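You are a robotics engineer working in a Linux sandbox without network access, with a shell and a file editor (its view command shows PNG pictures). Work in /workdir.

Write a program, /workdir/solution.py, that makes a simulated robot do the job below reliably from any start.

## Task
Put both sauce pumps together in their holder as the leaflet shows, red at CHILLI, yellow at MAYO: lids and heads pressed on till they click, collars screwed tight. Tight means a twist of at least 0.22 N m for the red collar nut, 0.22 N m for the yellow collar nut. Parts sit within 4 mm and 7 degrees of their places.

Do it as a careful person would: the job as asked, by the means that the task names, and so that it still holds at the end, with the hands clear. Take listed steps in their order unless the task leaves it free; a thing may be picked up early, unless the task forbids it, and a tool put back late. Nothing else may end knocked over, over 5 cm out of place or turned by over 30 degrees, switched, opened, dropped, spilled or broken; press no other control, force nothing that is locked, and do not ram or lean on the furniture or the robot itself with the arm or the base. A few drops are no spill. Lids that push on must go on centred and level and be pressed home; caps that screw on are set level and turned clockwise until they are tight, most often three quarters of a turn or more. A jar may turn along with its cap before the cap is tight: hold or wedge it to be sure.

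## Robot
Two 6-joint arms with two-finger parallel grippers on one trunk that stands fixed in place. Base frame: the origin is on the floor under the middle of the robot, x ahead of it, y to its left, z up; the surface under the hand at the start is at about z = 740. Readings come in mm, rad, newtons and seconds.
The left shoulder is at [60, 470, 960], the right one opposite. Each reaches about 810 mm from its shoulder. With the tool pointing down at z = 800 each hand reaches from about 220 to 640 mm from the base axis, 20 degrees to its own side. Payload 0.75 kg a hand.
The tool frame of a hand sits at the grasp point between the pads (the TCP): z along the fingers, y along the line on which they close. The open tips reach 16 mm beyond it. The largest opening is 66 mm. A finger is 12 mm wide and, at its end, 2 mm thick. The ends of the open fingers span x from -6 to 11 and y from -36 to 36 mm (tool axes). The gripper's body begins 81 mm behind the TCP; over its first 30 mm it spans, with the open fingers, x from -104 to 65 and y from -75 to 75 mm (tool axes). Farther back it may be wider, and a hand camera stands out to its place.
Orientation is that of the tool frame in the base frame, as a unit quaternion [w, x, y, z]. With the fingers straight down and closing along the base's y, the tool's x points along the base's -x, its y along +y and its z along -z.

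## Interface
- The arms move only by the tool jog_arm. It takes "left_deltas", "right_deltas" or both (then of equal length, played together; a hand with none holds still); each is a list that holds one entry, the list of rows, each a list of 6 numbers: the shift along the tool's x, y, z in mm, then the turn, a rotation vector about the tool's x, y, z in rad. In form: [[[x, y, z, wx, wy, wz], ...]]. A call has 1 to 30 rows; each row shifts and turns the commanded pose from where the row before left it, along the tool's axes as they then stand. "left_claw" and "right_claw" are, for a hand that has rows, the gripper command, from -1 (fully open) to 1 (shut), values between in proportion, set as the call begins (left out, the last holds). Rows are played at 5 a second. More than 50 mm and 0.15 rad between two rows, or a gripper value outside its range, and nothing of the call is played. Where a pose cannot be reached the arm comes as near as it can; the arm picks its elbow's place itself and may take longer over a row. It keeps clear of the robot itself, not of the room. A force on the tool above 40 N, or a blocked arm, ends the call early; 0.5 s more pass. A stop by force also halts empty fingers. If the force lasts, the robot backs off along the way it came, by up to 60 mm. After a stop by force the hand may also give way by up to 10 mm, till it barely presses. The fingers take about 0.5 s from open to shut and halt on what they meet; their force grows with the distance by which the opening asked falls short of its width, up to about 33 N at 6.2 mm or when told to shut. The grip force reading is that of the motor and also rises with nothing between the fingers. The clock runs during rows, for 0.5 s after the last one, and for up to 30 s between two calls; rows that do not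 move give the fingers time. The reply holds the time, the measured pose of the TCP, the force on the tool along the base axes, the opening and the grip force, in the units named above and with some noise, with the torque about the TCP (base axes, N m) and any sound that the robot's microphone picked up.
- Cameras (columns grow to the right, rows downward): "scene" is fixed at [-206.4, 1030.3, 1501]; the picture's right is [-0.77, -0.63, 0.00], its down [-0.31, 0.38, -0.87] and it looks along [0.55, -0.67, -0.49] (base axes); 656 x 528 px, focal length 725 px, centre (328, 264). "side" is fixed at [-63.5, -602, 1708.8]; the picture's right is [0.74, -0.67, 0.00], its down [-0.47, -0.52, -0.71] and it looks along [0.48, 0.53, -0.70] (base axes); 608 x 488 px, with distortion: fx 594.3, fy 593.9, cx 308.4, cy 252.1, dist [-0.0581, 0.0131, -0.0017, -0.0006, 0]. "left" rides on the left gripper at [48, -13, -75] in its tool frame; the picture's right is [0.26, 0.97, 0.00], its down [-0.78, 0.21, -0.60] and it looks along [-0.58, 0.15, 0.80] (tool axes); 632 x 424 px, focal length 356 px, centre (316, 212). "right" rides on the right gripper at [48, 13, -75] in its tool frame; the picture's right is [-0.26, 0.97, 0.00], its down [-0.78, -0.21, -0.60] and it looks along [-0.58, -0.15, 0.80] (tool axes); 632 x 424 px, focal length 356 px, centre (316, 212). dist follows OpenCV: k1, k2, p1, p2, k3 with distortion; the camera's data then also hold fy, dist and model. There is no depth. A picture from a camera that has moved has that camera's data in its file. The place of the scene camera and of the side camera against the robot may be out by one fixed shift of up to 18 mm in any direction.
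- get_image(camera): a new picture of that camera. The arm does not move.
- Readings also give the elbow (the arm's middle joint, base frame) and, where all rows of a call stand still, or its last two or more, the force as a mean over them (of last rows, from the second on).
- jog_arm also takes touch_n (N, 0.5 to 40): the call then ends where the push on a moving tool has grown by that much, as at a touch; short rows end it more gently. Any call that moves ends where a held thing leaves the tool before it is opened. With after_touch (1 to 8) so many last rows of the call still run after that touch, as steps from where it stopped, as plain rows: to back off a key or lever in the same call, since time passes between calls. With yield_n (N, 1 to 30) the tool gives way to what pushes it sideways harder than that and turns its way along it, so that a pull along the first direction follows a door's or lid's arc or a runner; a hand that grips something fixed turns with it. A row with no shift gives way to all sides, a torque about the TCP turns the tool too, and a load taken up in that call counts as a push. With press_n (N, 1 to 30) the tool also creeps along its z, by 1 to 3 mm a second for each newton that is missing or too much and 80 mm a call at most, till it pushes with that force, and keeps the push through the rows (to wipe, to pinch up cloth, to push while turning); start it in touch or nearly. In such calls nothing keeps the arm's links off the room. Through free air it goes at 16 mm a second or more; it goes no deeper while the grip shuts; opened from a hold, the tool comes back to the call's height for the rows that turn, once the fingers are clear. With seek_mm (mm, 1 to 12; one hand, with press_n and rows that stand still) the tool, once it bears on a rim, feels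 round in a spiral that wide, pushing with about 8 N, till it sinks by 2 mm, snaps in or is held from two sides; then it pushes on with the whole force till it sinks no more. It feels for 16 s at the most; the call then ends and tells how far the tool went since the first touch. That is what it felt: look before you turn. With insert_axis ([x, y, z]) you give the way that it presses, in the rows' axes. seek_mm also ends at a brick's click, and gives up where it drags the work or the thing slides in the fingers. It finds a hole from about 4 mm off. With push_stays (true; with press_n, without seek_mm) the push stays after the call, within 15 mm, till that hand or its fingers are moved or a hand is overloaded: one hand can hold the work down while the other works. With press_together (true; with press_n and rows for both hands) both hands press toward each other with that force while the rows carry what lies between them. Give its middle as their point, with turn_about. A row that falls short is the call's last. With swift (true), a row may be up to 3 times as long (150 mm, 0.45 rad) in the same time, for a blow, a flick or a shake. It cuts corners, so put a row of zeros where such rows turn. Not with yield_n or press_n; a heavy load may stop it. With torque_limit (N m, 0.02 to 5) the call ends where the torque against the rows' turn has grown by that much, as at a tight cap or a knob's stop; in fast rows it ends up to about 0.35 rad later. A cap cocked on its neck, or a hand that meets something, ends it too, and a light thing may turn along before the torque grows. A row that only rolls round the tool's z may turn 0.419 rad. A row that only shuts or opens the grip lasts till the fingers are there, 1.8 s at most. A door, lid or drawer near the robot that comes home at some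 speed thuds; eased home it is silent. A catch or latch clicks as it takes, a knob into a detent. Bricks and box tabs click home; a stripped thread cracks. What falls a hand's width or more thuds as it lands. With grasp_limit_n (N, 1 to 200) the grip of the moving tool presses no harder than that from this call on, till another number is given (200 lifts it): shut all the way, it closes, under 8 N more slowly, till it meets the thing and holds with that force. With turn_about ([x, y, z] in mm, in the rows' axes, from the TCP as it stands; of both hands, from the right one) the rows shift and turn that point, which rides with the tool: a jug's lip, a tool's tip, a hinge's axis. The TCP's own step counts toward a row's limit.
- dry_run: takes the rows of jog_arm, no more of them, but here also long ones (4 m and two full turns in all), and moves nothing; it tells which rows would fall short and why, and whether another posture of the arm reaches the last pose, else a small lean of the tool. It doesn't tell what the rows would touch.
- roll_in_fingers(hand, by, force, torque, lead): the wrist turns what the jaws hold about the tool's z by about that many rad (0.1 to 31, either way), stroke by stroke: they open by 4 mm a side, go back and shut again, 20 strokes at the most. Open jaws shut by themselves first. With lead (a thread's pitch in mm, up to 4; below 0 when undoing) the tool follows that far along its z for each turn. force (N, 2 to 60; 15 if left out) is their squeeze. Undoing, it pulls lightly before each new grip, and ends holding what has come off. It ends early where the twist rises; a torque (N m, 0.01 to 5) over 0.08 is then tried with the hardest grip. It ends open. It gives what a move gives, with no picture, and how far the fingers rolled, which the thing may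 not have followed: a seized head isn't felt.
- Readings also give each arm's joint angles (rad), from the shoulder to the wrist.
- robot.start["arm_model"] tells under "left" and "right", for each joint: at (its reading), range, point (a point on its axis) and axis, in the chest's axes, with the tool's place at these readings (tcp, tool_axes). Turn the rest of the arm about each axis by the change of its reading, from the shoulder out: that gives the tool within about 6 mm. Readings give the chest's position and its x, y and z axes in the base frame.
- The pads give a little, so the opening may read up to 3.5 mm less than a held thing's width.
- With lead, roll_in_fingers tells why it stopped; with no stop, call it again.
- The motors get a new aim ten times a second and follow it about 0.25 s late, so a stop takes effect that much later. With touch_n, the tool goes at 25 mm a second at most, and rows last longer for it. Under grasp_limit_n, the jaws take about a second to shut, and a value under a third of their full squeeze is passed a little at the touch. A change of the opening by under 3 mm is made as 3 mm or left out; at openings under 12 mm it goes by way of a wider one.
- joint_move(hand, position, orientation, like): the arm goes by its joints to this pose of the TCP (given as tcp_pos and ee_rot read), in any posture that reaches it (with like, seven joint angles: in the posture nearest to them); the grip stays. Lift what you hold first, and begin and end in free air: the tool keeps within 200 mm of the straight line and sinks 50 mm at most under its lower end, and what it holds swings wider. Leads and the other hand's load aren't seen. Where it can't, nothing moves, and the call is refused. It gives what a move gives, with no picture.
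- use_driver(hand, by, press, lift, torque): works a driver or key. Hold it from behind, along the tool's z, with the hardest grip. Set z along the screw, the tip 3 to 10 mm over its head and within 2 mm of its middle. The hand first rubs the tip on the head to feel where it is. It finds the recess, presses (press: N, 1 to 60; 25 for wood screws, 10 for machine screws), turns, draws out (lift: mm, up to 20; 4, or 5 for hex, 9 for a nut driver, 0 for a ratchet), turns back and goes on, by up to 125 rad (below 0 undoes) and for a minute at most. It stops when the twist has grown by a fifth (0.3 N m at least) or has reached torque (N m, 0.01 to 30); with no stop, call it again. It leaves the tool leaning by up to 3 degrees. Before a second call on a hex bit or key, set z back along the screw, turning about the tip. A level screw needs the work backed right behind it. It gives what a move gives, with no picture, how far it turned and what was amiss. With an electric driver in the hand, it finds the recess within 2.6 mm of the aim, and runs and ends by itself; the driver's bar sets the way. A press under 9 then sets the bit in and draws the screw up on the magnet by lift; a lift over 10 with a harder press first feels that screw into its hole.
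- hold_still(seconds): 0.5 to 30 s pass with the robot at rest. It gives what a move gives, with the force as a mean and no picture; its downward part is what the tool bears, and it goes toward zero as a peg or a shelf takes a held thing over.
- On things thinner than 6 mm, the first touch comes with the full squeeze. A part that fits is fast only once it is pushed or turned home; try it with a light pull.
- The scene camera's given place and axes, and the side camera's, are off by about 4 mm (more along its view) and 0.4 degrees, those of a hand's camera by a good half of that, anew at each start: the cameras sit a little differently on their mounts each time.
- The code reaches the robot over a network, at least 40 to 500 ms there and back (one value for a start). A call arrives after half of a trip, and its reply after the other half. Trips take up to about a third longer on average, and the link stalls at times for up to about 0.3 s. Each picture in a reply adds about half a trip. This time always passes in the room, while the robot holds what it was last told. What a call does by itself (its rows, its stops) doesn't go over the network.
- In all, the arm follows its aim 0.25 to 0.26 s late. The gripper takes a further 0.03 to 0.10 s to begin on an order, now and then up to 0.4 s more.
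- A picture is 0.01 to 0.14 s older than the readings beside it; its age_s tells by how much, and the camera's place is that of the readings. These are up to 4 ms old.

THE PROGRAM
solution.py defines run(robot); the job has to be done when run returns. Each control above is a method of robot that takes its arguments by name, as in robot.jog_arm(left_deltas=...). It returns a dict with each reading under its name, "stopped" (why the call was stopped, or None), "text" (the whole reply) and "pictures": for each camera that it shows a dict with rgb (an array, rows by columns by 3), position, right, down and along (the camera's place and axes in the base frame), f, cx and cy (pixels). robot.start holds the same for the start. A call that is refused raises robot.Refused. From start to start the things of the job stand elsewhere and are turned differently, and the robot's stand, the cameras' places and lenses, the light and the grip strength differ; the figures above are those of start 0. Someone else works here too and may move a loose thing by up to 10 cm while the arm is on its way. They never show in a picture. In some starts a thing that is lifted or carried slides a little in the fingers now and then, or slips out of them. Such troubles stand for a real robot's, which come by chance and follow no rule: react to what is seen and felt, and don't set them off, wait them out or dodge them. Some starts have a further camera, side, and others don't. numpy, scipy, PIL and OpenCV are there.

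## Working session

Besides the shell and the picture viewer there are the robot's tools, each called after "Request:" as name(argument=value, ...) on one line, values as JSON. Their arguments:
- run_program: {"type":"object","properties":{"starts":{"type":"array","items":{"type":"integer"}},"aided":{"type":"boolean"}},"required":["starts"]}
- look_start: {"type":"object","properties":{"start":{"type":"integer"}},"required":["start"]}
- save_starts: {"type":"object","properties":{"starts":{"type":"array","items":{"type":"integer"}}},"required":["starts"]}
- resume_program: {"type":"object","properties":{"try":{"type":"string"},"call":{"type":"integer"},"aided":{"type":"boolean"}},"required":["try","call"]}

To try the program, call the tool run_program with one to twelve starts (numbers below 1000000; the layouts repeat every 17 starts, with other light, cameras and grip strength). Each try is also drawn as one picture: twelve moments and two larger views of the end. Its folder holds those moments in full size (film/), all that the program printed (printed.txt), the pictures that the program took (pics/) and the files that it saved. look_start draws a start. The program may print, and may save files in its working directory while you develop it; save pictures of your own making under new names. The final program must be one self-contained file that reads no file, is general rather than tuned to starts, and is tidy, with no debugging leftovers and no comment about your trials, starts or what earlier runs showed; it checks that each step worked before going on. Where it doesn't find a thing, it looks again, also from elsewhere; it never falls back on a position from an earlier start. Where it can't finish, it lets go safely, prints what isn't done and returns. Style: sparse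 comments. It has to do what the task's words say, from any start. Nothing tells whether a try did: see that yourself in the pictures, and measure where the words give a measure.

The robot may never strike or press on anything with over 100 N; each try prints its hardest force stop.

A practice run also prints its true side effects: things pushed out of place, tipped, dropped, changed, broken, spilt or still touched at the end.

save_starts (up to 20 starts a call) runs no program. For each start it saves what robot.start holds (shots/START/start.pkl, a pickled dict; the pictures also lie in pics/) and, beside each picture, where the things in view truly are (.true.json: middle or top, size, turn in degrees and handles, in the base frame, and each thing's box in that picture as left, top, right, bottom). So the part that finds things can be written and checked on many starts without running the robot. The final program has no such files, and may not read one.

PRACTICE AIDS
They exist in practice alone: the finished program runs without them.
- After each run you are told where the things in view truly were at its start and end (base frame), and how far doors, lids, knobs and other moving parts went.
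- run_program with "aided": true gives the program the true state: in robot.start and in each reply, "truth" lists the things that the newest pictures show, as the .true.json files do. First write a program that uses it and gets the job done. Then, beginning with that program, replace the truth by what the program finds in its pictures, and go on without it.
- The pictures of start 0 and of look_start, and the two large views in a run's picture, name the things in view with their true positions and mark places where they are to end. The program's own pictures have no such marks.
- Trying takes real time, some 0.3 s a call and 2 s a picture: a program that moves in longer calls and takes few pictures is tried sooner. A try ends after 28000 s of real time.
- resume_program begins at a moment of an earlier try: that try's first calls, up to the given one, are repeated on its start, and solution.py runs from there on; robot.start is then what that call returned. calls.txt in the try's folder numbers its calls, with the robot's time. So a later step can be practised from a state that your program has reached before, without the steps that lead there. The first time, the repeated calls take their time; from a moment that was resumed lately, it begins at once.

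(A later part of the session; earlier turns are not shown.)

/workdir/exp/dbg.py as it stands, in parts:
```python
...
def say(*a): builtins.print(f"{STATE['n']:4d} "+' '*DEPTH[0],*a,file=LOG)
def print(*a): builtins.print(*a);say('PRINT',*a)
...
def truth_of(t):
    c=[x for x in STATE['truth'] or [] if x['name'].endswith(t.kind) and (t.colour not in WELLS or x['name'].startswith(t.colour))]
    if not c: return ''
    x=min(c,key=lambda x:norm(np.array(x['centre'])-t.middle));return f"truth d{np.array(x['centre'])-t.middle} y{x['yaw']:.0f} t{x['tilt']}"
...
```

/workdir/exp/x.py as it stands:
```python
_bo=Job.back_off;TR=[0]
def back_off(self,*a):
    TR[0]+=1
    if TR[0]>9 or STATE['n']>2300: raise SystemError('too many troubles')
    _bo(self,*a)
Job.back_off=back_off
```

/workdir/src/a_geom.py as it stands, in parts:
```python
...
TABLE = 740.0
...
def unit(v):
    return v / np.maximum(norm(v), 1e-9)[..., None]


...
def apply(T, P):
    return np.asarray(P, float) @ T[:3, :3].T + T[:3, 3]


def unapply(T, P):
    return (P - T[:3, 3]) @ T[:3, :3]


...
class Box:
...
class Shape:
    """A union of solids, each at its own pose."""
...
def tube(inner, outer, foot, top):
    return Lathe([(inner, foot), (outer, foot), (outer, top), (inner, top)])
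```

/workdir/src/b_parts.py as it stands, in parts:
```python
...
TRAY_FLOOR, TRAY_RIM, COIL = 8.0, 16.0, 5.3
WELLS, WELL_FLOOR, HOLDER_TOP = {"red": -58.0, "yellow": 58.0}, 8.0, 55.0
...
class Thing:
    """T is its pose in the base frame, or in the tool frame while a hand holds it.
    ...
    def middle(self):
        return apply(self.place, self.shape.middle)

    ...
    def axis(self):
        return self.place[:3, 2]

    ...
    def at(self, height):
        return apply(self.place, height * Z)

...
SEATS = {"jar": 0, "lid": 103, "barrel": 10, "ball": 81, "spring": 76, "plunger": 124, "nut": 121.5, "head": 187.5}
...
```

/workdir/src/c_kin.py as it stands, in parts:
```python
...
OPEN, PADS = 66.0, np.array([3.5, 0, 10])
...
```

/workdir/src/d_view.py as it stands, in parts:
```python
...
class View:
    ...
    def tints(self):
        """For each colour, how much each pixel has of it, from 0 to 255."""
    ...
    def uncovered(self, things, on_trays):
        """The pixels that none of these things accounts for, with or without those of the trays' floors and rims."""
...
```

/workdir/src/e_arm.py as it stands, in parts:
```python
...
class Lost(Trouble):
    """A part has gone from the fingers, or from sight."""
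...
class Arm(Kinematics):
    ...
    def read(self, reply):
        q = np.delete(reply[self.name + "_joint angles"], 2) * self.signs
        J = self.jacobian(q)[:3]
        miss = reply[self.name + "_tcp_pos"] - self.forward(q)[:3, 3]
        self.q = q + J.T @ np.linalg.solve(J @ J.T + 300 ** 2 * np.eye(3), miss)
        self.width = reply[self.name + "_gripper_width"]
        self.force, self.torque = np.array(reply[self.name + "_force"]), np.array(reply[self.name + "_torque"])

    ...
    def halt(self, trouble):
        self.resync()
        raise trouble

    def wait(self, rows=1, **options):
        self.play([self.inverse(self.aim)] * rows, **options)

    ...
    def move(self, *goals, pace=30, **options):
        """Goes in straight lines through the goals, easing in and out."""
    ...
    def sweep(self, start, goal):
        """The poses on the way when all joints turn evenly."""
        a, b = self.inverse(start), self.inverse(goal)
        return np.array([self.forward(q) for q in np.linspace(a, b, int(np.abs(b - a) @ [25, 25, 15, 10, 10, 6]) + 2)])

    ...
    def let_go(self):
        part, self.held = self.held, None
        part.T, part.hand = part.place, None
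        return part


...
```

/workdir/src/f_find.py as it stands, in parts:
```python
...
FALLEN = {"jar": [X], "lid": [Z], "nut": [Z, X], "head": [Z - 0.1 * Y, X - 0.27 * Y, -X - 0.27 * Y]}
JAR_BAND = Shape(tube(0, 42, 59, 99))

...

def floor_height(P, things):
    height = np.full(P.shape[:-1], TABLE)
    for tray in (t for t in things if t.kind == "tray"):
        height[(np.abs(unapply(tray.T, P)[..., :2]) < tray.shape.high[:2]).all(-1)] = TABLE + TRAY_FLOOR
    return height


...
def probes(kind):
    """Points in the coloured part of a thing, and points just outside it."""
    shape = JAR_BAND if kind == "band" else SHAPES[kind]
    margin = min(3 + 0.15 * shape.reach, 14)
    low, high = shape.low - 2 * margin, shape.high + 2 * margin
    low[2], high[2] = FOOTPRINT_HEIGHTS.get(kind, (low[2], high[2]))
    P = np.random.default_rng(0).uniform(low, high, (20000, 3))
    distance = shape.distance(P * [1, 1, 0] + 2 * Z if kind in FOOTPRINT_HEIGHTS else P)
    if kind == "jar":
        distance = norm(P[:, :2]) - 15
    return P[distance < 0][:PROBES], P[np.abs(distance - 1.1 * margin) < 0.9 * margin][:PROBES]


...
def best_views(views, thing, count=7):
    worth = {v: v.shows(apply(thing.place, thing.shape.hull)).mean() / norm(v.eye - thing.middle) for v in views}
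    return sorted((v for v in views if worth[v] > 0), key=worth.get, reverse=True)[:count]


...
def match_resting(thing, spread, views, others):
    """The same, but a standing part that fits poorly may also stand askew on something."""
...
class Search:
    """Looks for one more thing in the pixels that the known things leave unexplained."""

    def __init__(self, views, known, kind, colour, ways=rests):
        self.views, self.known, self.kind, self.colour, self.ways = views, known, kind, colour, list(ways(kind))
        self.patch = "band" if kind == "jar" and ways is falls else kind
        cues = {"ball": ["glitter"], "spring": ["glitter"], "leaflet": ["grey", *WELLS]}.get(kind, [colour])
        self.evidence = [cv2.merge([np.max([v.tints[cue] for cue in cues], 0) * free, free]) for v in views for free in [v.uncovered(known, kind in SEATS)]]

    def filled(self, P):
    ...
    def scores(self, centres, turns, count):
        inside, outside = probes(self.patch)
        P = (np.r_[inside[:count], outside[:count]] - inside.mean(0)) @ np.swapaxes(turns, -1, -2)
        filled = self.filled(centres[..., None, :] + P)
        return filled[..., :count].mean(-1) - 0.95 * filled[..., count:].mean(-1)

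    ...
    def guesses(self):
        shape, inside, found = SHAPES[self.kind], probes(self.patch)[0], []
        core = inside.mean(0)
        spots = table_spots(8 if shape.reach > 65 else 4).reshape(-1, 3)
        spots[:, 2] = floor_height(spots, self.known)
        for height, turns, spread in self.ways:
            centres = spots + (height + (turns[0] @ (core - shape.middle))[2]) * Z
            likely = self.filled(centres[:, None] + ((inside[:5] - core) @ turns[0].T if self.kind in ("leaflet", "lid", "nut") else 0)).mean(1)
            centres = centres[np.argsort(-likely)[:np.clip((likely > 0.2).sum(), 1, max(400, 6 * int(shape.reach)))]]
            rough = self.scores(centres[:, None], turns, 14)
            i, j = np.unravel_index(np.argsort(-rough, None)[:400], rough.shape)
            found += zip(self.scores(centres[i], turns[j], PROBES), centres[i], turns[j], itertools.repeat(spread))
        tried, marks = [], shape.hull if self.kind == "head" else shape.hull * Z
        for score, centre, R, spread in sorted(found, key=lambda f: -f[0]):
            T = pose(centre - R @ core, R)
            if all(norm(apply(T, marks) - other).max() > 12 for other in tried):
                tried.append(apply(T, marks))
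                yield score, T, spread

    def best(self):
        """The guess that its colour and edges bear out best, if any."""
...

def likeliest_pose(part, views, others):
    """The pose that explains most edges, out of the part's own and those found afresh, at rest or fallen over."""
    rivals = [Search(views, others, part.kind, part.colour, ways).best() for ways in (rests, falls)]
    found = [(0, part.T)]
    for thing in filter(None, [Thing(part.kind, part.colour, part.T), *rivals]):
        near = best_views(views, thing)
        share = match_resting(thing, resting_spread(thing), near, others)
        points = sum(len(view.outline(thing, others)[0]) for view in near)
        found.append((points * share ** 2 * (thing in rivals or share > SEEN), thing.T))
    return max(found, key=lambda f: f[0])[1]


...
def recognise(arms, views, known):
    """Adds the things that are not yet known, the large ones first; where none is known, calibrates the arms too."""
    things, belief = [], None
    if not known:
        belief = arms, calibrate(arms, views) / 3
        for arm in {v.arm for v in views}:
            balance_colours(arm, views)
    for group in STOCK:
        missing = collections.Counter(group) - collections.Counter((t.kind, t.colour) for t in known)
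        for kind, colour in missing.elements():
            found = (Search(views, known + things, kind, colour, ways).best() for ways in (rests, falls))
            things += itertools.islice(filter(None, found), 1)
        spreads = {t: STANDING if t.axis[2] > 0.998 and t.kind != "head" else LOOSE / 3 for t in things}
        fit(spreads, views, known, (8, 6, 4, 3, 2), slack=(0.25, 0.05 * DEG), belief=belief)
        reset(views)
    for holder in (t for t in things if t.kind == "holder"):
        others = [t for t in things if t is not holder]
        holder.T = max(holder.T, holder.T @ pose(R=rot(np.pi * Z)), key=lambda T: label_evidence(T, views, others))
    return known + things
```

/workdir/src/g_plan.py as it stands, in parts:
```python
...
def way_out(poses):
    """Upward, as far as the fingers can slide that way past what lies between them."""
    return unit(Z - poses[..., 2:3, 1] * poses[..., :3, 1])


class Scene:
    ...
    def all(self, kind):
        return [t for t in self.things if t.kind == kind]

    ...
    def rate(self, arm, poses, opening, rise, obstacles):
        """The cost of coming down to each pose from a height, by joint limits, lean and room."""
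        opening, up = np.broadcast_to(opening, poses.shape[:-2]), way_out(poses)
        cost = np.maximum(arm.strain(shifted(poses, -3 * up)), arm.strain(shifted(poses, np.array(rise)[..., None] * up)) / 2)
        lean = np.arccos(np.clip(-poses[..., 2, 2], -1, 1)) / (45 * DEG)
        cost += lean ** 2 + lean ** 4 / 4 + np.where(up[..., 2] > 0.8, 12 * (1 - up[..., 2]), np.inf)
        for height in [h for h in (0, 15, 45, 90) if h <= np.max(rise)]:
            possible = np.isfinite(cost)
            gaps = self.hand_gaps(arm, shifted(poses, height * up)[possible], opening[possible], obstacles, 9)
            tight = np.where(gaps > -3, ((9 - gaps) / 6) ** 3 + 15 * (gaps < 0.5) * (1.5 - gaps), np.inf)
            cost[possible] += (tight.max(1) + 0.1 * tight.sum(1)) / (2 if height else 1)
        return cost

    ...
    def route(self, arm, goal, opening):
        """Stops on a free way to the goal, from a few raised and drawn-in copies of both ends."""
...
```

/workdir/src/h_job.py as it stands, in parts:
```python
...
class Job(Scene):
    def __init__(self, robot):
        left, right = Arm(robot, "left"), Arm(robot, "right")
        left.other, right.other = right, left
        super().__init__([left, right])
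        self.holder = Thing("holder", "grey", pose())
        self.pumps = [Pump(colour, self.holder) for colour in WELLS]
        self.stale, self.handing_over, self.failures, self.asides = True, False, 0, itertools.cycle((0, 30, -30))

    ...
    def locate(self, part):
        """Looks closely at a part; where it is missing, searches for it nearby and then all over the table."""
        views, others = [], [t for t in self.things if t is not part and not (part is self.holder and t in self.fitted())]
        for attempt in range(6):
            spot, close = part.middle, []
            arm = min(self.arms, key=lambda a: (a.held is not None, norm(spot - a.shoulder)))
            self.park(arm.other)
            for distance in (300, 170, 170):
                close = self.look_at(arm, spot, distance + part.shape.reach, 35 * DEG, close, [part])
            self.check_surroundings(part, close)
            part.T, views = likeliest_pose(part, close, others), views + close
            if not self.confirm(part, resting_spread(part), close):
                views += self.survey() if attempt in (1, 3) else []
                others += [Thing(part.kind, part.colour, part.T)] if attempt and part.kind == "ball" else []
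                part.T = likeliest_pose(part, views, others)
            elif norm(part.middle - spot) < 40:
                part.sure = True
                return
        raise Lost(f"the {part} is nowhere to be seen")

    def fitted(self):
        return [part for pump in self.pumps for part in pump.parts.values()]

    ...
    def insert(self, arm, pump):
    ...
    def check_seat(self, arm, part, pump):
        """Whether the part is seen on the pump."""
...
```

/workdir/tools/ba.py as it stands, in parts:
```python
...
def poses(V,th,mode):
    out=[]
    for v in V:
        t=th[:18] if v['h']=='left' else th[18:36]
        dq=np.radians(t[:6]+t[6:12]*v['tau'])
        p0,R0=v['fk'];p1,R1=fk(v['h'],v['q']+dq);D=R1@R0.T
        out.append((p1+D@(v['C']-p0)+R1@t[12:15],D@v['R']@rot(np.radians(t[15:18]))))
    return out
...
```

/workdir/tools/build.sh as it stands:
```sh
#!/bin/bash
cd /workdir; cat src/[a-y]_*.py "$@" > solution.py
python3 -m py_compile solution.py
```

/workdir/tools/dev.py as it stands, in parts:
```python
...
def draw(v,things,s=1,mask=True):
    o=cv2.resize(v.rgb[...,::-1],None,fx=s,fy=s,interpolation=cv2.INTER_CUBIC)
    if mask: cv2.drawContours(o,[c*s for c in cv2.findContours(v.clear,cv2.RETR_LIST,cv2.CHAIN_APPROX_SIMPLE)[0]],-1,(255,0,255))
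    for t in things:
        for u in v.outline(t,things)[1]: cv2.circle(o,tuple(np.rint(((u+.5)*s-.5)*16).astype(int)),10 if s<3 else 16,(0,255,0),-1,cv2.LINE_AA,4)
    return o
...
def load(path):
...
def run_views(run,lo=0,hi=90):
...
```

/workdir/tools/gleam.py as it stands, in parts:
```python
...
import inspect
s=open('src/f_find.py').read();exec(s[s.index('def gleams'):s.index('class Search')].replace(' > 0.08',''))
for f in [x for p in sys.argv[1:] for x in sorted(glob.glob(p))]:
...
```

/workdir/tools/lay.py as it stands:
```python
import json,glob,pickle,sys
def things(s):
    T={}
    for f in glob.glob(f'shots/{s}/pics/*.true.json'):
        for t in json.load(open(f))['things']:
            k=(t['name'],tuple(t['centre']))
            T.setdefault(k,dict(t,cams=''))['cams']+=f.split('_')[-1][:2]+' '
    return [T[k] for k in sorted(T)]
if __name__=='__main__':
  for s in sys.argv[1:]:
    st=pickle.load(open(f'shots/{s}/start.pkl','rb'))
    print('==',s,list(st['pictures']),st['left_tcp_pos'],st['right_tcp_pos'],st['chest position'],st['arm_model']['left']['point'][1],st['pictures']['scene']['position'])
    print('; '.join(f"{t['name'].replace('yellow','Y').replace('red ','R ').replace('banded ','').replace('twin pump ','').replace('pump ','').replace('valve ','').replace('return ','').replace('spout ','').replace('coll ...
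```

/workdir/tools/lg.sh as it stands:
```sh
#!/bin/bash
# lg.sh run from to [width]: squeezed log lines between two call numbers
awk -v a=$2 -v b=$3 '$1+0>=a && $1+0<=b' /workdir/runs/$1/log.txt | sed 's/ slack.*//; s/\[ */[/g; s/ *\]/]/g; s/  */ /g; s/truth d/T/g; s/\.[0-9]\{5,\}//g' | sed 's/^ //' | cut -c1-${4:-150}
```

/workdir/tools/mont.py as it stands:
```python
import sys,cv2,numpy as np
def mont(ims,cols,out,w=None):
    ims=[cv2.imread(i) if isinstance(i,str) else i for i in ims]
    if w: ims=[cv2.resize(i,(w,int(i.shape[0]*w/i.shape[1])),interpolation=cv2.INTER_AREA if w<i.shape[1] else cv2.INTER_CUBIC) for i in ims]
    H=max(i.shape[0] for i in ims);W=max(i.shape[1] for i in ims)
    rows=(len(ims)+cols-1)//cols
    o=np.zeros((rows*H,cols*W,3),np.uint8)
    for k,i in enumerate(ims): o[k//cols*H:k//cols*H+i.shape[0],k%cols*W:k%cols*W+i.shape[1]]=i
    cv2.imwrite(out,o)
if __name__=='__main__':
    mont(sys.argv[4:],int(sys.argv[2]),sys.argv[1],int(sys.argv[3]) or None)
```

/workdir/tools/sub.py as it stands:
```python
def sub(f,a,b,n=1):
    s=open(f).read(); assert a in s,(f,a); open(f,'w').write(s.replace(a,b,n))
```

```bash
cd /workdir && cat > /tmp/t.py <<'E'
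exec(open('tools/dev.py').read())
V,K,ts,D=load('runs/051_start238/dbg/0425_confirm_jar.pkl');jar=ts[0];O=[t for t in K if t is not jar]
S=Search(V,O,'jar','yellow',falls);print(jar.middle,jar.axis,[(h,len(t)) for h,t,_ in S.ways])
core=probes('band')[0].mean(0);print('true score',S.scores(apply(jar.T,core),jar.T[:3,:3],100))
for sc,T,sp in itertools.islice(S.guesses(),6):
    t=Thing('jar','yellow',T);m=t.middle;sh=match_resting(t,sp,best_views(V,t),O);print(round(sc,2),m,T[:3,2],round(sh,2),t.middle,t.axis)
cv2.imwrite('view/a.png',np.vstack([np.hstack([draw(v,[jar]) for v in V]),np.hstack([cv2.merge([e[...,0],e[...,0],e[...,1]*90]) for e in S.evidence])])[::1,::1])
E
python3 /tmp/t.py
```

```text
[ 417.14 -250.03  781.34] [ 0.08 -1.   -0.01] [(np.float64(41.7654473507277), 24)]
true score 0.031383563086889485
0.08 [ 428.85 -353.98  781.77] [0.71 0.71 0.  ] 0.11 [ 431.51 -354.79  783.3 ] [ 0.7   0.71 -0.02]
0.08 [ 442.08 -349.81  781.77] [0.5  0.87 0.  ] 0.12 [ 442.77 -351.08  780.28] [ 0.52  0.85 -0.07]
0.07 [ 475.22 -323.07  781.77] [-0.87 -0.5   0.  ] 0.12 [ 472.83 -324.44  783.85] [-0.83 -0.55  0.  ]
0.07 [ 465.92 -298.19  781.77] [-0.5  -0.87  0.  ] 0.17 [ 465.09 -306.66  779.24] [-0.59 -0.79  0.17]
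0.07 [ 448.13 -344.15  781.77] [0.26 0.97 0.  ] 0.09 [ 448.92 -344.91  782.68] [ 0.29  0.96 -0.03]
0.07 [ 424.78 -348.93  781.77] [0.87 0.5  0.  ] 0.14 [ 419.5  -349.89  781.93] [0.95 0.25 0.17]
```

View /workdir/view/a.png

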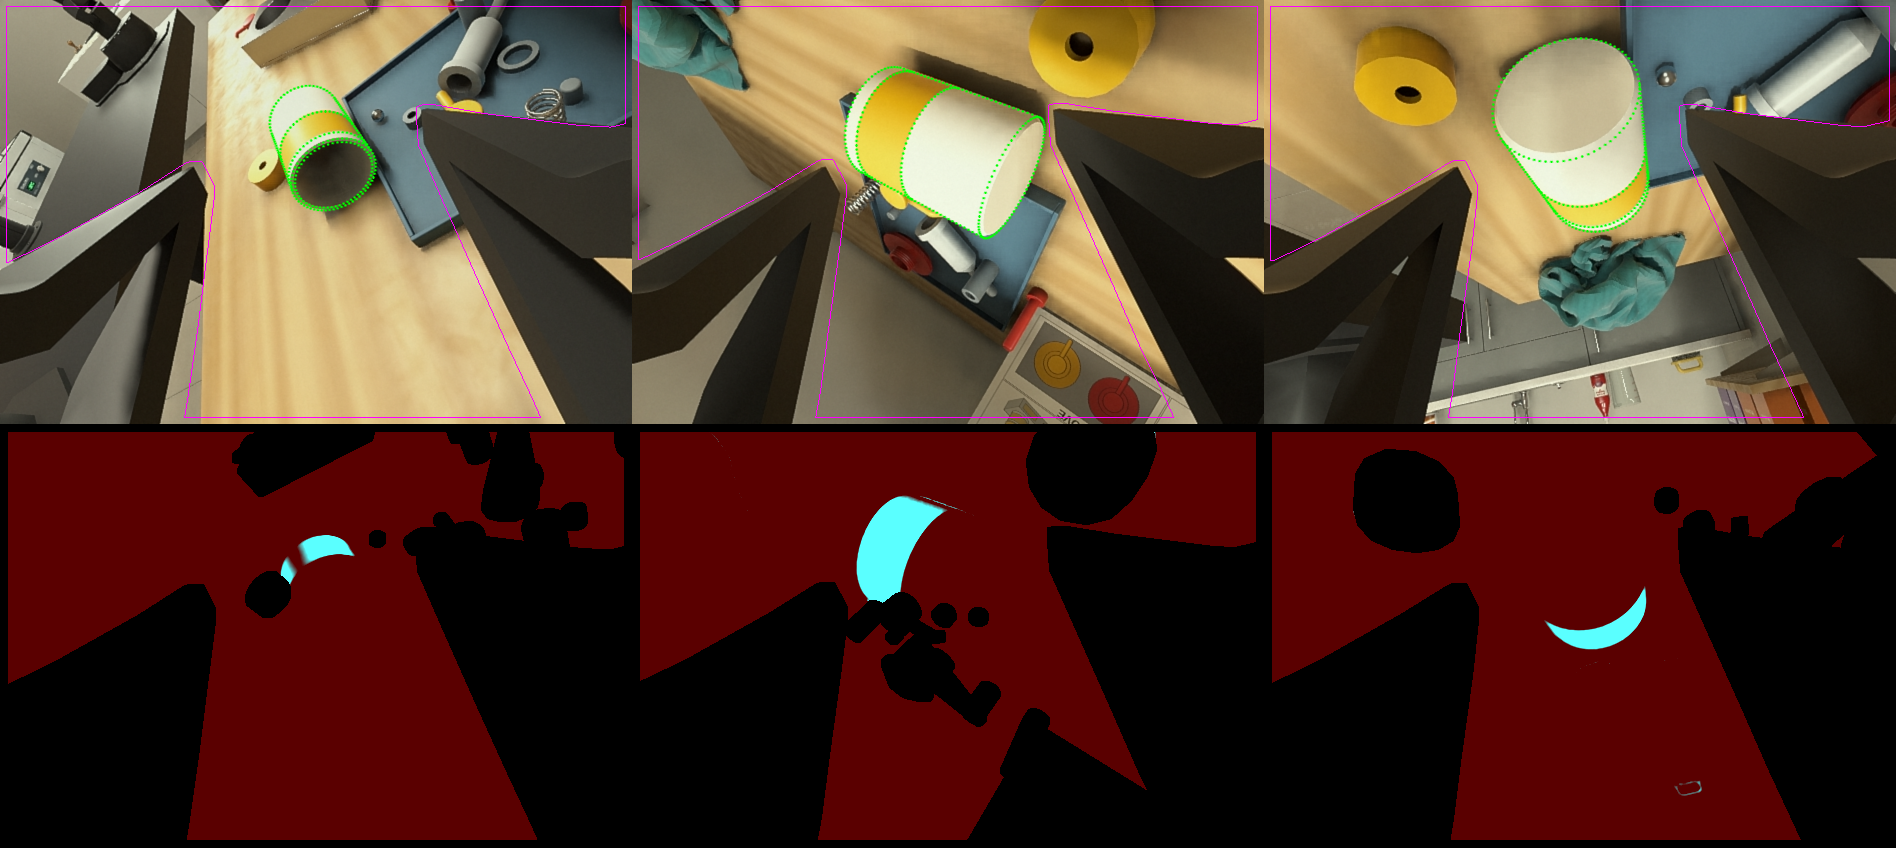

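```bash
cd /workdir && python3 - <<'E'
import sys; sys.path.insert(0,'tools')
from sub import sub
sub('src/f_find.py','JAR_BAND = Shape(tube(0, 42, 59, 99))','TOP_OF_BAND = Shape(Box((-42, -30, 59), (-37, 30, 99)))')
sub('src/f_find.py','shape = JAR_BAND if','shape = TOP_OF_BAND if')
sub('src/f_find.py','''        missing = collections.Counter(group) - collections.Counter((t.kind, t.colour) for t in known)
        for kind, colour in missing.elements():
            found = (Search(views, known + things, kind, colour, ways).best() for ways in (rests, falls))
            things += itertools.islice(filter(None, found), 1)
''','''        for ways in (rests, falls):
            missing = collections.Counter(group) - collections.Counter((t.kind, t.colour) for t in known + things)
            for kind, colour in missing.elements():
                things += filter(None, [Search(views, known + things, kind, colour, ways).best()])
''')
sub('src/g_plan.py','''    """Upward, as far as the fingers can slide that way past what lies between them."""
    return unit(Z - poses[..., 2:3, 1] * poses[..., :3, 1])
''','''    """Upward, as far as the fingers can slide that way past what lies between them; else backward."""
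    up = unit(Z - poses[..., 2:3, 1] * poses[..., :3, 1])
    return np.where(up[..., 2:] > 0.8, up, -poses[..., :3, 2])
''')
sub('src/g_plan.py','np.where(up[..., 2] > 0.8, 12 * (1 - up[..., 2]), np.inf)','np.where(up[..., 2] > 0.8, 12 * (1 - up[..., 2]), 8)')
E
python3 /tmp/t.py; cat > /tmp/u.py <<'E'
exec(open('tools/dev.py').read())
for lo,hi in ((437,523),(524,611)):
    arms,V=run_views('051_start238',lo,hi);t0=time.time()
    K=recognise(arms,V,[]);print(len(K),time.time()-t0,[(str(t),t.middle.round(),np.round(t.marks,2),t.axis.round(1)) for t in K if t.kind=='jar' or t.marks[0]*t.marks[1]<.2])
E
python3 /tmp/u.py; python3 tools/hando.py 1 jar jar jar jar jar
```

```text
[ 417.14 -250.03  781.34] [ 0.08 -1.   -0.01] [(np.float64(41.7654473507277), 24)]
true score 0.3338634430511964
0.36 [ 428.33 -294.5   781.77] [-0.26  0.97  0.  ] 0.38 [ 421.82 -308.98  780.02] [-0.08  1.    0.02]
0.36 [ 422.29 -295.37  781.77] [0. 1. 0.] 0.38 [ 420.77 -297.11  780.39] [-0.08  1.    0.02]
0.34 [ 413.71 -248.63  781.77] [-0. -1.  0.] 0.79 [ 417.16 -250.    781.48] [ 0.08 -1.   -0.  ]
0.33 [ 407.67 -249.5   781.77] [ 0.26 -0.97  0.  ] 0.78 [ 417.07 -249.98  781.42] [ 0.08 -1.   -0.  ]
0.33 [ 408.23 -294.65  781.77] [0.26 0.97 0.  ] 0.15 [ 405.16 -297.98  778.63] [0.23 0.97 0.06]
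0.32 [ 433.94 -292.09  781.77] [-0.5   0.87  0.  ] 0.15 [ 437.23 -294.91  786.52] [-0.38  0.92 -0.06]
20 60.428287506103516 [('red jar', array([717., 477., 804.]), array([0.5 , 0.72]), array([-0., -0.,  1.])), ('yellow jar', array([ 419., -249.,  781.]), array([0.43, 0.75]), array([ 0.1, -1. , -0. ]))]
20 63.012110233306885 [('red jar', array([717., 477., 804.]), array([0.52, 0.65]), array([-0., -0.,  1.])), ('yellow jar', array([ 420., -249.,  781.]), array([0.39, 0.8 ]), array([ 0.1, -1. , -0. ]))]
jar [308. 228. 782.] 90 no grip brings the red jar to its place 0s
jar [379. 225. 782.] 90 no grip brings the red jar to its place 0s
jar [312.  26. 782.] 90 left take 13.9 55 False  0s
jar [344. 288. 782.] 90 left take 11.5 66 False  0s
jar [324. 320. 782.] 90 left take 10.9 61 False  0s
jar [302. 131. 782.] 90 right take 16.5 86 True  0s
jar [ 477. -428.  782.] 90 right take 10.9 61 False  0s
jar [ 419. -445.  782.] 90 right take 10.9 61 False  0s
jar [ 339. -111.  782.] 90 right take 16.9 80 True  0s
jar [340.   5. 782.] 90 left take 11.3 66 False  0s
```

```bash
cd /workdir && tools/lg.sh 051_start235 478 612 135 | grep -E "dip|descend|PRINT|!!|fit|feed" | cut -c1-135; tools/lg.sh 051_start223 523 553 135 | tail -12; tools/lg.sh 051_start235 202 386 150 | grep -E "dip|fit lid" | cut -c1-100
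```

```text
522 fit barrel 0.84/250 d[0.2 -2.1 0.4 0.7 -0.1 -0.8] | holder 0.82/196 d[1.6 0.8 -0. 0. -0. 0.5] | jar 0.97/126 d[1.9 1.8 0.5 -0.1 -0.
522 feed right lid 0 4 
524 dip 875 (1) -1.7 F[0.3 -0.5 1.] T[-2.1 4.1 -0.2] y44 t0
526 descend (2) [0.2 -0.3 0.9] F[0.1 0.1 1.3] T[-1.9 3.8 0.] y45 t0
526 feed right lid 55 1.2 
528 dip 875 (1) -2.0 F[-0.6 -1.8 0.7] T[-1.8 3.7 -0.9] y44 t0
532 descend (4) [-2.2 -0.5 -1.5] F[-2.3 -0.8 6.2] T[-2.3 3.6 -0.3] y45 t0
533 descend (1) [-4.3 -1.6 -50.2] F[-1.6 -1.5 9.] T[-3.4 3. -0.4] y45 t1
537 fit barrel 0.76/166 d[2.3 0.2 -3. -0.2 1.7 -0.1] | holder 0.81/152 d[0.4 0.7 -0. 0. -0. -0.] | jar 0.98/68 d[1. 0.1 -0.5 -0.1 0.5 0
540 descend (1) [-3.9 -3. -53.8] F[-1.6 -3.8 9.4] T[-2.3 1.9 -0.2] y45 t1
544 fit barrel 0.75/165 d[1.4 0.3 -1.3 0.6 1. 0.5] | holder 0.79/147 d[0.3 0.2 -0. 0. -0. 0.] | jar 0.94/71 d[0.5 0.2 -0. -0. 0.2 0.] |
546 descend (1) [-3.6 -2.1 -54.] F[-2.4 -1.9 5.8] T[-3.4 1.2 -0.2] y45 t0
551 fit barrel 0.76/153 d[1.7 -0.1 -2.1 -0.4 1.1 -0.3] | holder 0.78/130 d[0.4 0.3 -0. 0. -0. -0.3] | jar 0.88/109 d[-0.2 -1.5 -0.1 -0.
553 descend (1) [-1.7 -2.7 -53.1] F[-2.3 -2.3 6.3] T[-2.2 2.6 0.7] y45 t1
558 fit barrel 0.76/151 d[-0.3 0.2 0.1 -0.1 0. 0.1] | holder 0.76/130 d[0.3 0.3 -0. 0. -0. -0.1] | jar 0.94/99 d[0.1 0.7 0.1 -0. 0. 0.]
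560 descend (1) [-2.9 -3. -53.4] F[-1.8 -1.7 6.6] T[-3.6 1.9 1.2] y44 t1
570 fit barrel 0.79/190 d[2.1 0.1 -2.3 0.3 1.4 0.3] | holder 0.72/173 d[0.2 -0.2 -0. 0. -0. 0.5] | jar 0.89/200 d[0.1 1.6 0.8 -0.3 0.2 
571 PRINT the barrel sticks on its way down; trying again
573 fit_part barrel 
593 fit barrel 0.88/245 d[0.5 -0.2 -0.5 0.2 0.2 -0.] | holder 0.81/207 d[-1.2 -1.1 -0. 0. -0. -0.1] | jar 0.98/144 d[-2. -2.2 -0.5 0.6 
593 feed right lid 0 4 
595 dip 875 (1) -2.0 F[-0.7 0.3 0.8] T[-2.3 3.7 0.2] y45 t0
596 descend (1) [1.6 0.8 0.3] F[0.3 0.8 1.8] T[-1.2 3.6 0.6] y45 t0
596 feed right lid 55 1.2 
598 dip 875 (1) 0.3 F[0.2 -1. 0.9] T[-1.7 3.9 -0.] y45 t0
600 descend (2) [-0.6 -1.4 -5.1] F[-2.1 -4.4 3.5] T[-2.1 3.8 0.1] y45 t1
609 dip 875 (3) -1.6 F[-0.9 -3.2 0.4] T[-2.8 3. -0.2] y45 t1
539 rival ball 0.59/86 T0 T[2.7 -0.6 0.9] y-23 t0
539 match ball 0.56 d[0.1 -0.1 -0.1 0. -0. -0.4] T[2.6 -0.6 0.9] y-23 t0
539 confirm ball (0) True
539 take right ball 
545 match ball 0.48 d[1.3 -0.7 -0. 0. 0. -1.7] T[1.3 0.1 0.] y-23 t0
545 confirm ball 0.26 (0) True
545 around
548 settle (2) [0.1 0.4 1.4 -0.2 0.2 -0.2]
551 PRINT the right arm does not get to its goal; trying again
551 back_off 
552 !! right jog_arm None ["right hand out of reach, approached as far as the arm can: row 1 (row 1: the arm can't take that pose from 
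553 take_stock 
234 fit lid 0.73/538 d[-0.1 0.4 0. -0.1 0.6 0.2] | holder 0.89/173 d[0.7 -0.1 -0. 0. -0. -0.3] | jar
241 dip 854 (2) 3.8 F[-0.4 -2.2 4.8] T[-1.5 3. -0.1] y-60 t0
249 dip 854 (3) 4.0 F[-1.8 -2.8 2.3] T[-1.2 3. -0.2] y-60 t0
256 dip 854 (3) 3.6 F[-3.2 -3. 2.5] T[-1.8 3.1 0.1] y-60 t0
270 fit lid 0.64/532 d[-0.2 0.1 0.1 0.1 -0. -0.2] | holder 0.74/281 d[-0.6 0.5 -0. 0. -0. 0.1] | jar
273 dip 854 (2) 3.6 F[-0.3 -3.1 2.5] T[-2. 2.4 -0.1] y-60 t0
278 dip 854 (2) 3.4 F[0. 0.1 6.5] T[-1.6 3.1 0.1] y-60 t1
285 dip 854 (2) 3.8 F[-2.7 -4.9 1.3] T[-1.4 2.5 -0.3] y-60 t1
291 dip 854 (2) 3.9 F[-2.8 -5.9 4.4] T[-1.6 2.5 -0.4] y-60 t1
306 fit lid 0.66/546 d[0.1 -0.2 -0.3 0. 0.8 0.3] | holder 0.86/187 d[0.3 -0.3 -0. -0. -0. -0.1] | ja
312 dip 854 (2) 3.9 F[-2.6 -4.3 6.] T[-1.3 3. -0.3] y-60 t0
317 dip 854 (2) 3.7 F[-2.4 -5.8 1.7] T[-1.5 3.4 -0.1] y-60 t1
326 dip 854 (2) 5.0 F[0.6 -0.1 0.8] T[-1.4 2.9 -0.4] y-60 t0
333 dip 854 (2) 3.5 F[-3.6 -4.1 2.6] T[-1.8 3.2 0.1] y-60 t0
347 fit lid 0.64/531 d[0. 0. -0.3 0.1 -0.1 -0.1] | holder 0.75/282 d[-0.2 0.3 -0. 0. -0. 0.1] | jar 
351 dip 854 (2) 3.6 F[0. 0.2 1.8] T[-2. 2.9 0.] y-60 t0
355 dip 854 (2) 3.5 F[-2.4 -5.1 5.3] T[-1.6 3.2 0.1] y-60 t0
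360 dip 854 (2) 3.7 F[-1.8 -2. 1.8] T[-1.4 2.5 -0.1] y-60 t0
365 dip 854 (2) -1.2 F[-3.3 -5.1 -0.7] T[-1. 3.4 -0.2] y-60 t1
376 fit lid 0.65/298 d[0.1 -0.3 0.3 -0.2 0.6 0.2] | holder 0.74/218 d[-0.1 1.1 -0. -0. 0. -0.1] | ja
386 fit lid 0.79/417 d[0.6 0.5 0.2 -0. -0.2 -1.3] | holder 0.86/126 d[0.8 -0. -0. -0. 0. -0.2] | jar
```

```bash
cd /workdir && python3 - <<'E'
import sys; sys.path.insert(0,'tools')
from sub import sub
f='src/f_find.py'
sub(f,'''TOP_OF_BAND =''','''# The heights on the holder and the pumps at which a fallen part may come to lie.
LEDGES = {"holder": HOLDER_TOP, "jar": 110, "lid": 12}
TOP_OF_BAND =''')
sub(f,'''def floor_height(P, things):
    height = np.full(P.shape[:-1], TABLE)
    for tray in (t for t in things if t.kind == "tray"):
        height[(np.abs(unapply(tray.T, P)[..., :2]) < tray.shape.high[:2]).all(-1)] = TABLE + TRAY_FLOOR
    return height
''','''def over(thing, P):
    return (np.abs(unapply(thing.T, P)[..., :2]) < thing.shape.high[:2]).all(-1)


def floor_height(P, things):
    height = np.full(P.shape[:-1], TABLE)
    for tray in (t for t in things if t.kind == "tray"):
        height[over(tray, P)] = TABLE + TRAY_FLOOR
    return height
''')
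sub(f,'''    def __init__(self, views, known, kind, colour, ways=rests):
        self.views, self.known, self.kind, self.colour, self.ways = views, known, kind, colour, list(ways(kind))
''','''    def __init__(self, views, known, kind, colour, ways, ledges=()):
        self.views, self.known, self.kind, self.colour = views, known, kind, colour
        self.ways, self.ledges = list(ways(kind)), ledges
''')
sub(f,'''        self.evidence = [cv2.merge([np.max([v.tints[cue] for cue in cues], 0) * free, free]) for v in views for free in [v.uncovered(known, kind in SEATS)]]
''','''        masks = (v.uncovered([t for t in known if t not in ledges], kind in SEATS) for v in views)
        self.evidence = [cv2.merge([np.max([v.tints[cue] for cue in cues], 0) * free, free]) for v, free in zip(views, masks)]
''')
sub(f,'''        spots[:, 2] = floor_height(spots, self.known)
        for height''','''        spots[:, 2] = floor_height(spots, self.known)
        spots = np.concatenate([spots[over(t, spots)] * (X + Y) + t.at(LEDGES[t.kind]) * Z for t in self.ledges] or [spots])
        for height''')
sub(f,'''def likeliest_pose(part, views, others):''','''def likeliest_pose(part, views, others, ledges=()):''')
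sub(f,'''    rivals = [Search(views, others, part.kind, part.colour, ways).best() for ways in (rests, falls)]
''','''    rivals = [Search(views, others, part.kind, part.colour, ways, on).best() for ways in (rests, falls) for on in {(), ledges}]
''')
sub('src/h_job.py','''                part.T = likeliest_pose(part, views, others)
''','''                part.T = likeliest_pose(part, views, others, ledges)
''')
sub('src/h_job.py','''        for attempt in range(6):
            spot, close''','''        ledges = tuple(t for t in (self.holder, *self.fitted()) if t.kind in LEDGES and t in others)
        for attempt in range(6):
            spot, close''')
E
cat > exp/stress.py <<'E'
RNG=[None];DROP=[False];_take,_travel,_fasten=Job.take,Job.travel,Job.fasten;DROPS=collections.Counter()
def take(s,arm,part,grip):
    RNG[0]=RNG[0] or np.random.default_rng(int(abs(arm.errors[3])*1e8))
    _take(s,arm,part,grip);DROP[0]=not DROPS[part.kind,len(s.fitted())] and RNG[0].random()<{'jar':.2,'lid':.25,'ball':.25}.get(part.kind,.4)
def travel(s,arm,goal,width=OPEN):
    if not(DROP[0] and arm.held): return _travel(s,arm,goal,width)
    DROP[0]=False;DROPS[arm.held.kind,len(s.fitted())]+=1;stops=[arm.tool,*s.route(arm,goal,arm.width)]
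    P=np.concatenate([arm.sweep(a,b) for a,b in itertools.pairwise(stops)]);arm.move(*P[:RNG[0].integers(2,len(P)+1)],pace=40)
    part=arm.let_go();say('DROP',part,part.middle);arm.wait(3,width=min(arm.width+25,OPEN));TR[0]=4;arm.halt(Lost(f'DROP {part} at {STATE["n"]}'))
def fasten(s,arm,part,pump): return s.check_seat(arm,part,pump) if part.kind in('nut','head') else _fasten(s,arm,part,pump)
Job.take,Job.travel,Job.fasten=take,travel,fasten
_locate=Job.locate
def locate(s,part):
    try: _locate(s,part)
    except Lost: raise SystemError(f'not found {part} {truth_of(part)}')
Job.locate=locate
_install=Job.install
def install(s,*a):
    if STATE['n']>1900: raise SystemError('enough')
    _install(s,*a)
Job.install=install
E
tools/build.sh exp/dbg.py exp/x.py exp/stress.py; timeout 550 python3 tools/mock.py 114 0.002 1 2>&1 | tail -14
```

```text
DROP barrel at 295; trying again
force; trying again
DROP spring at 604; trying again
DROP red plunger at 674; trying again
the holder is no longer where it was; trying again
DROP yellow nut at 873; trying again
the yellow head is no longer where it was; trying again
DROP yellow head at 1031; trying again
force; trying again
The red pump is assembled.
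The yellow pump is assembled.
calls [981, 189]
```

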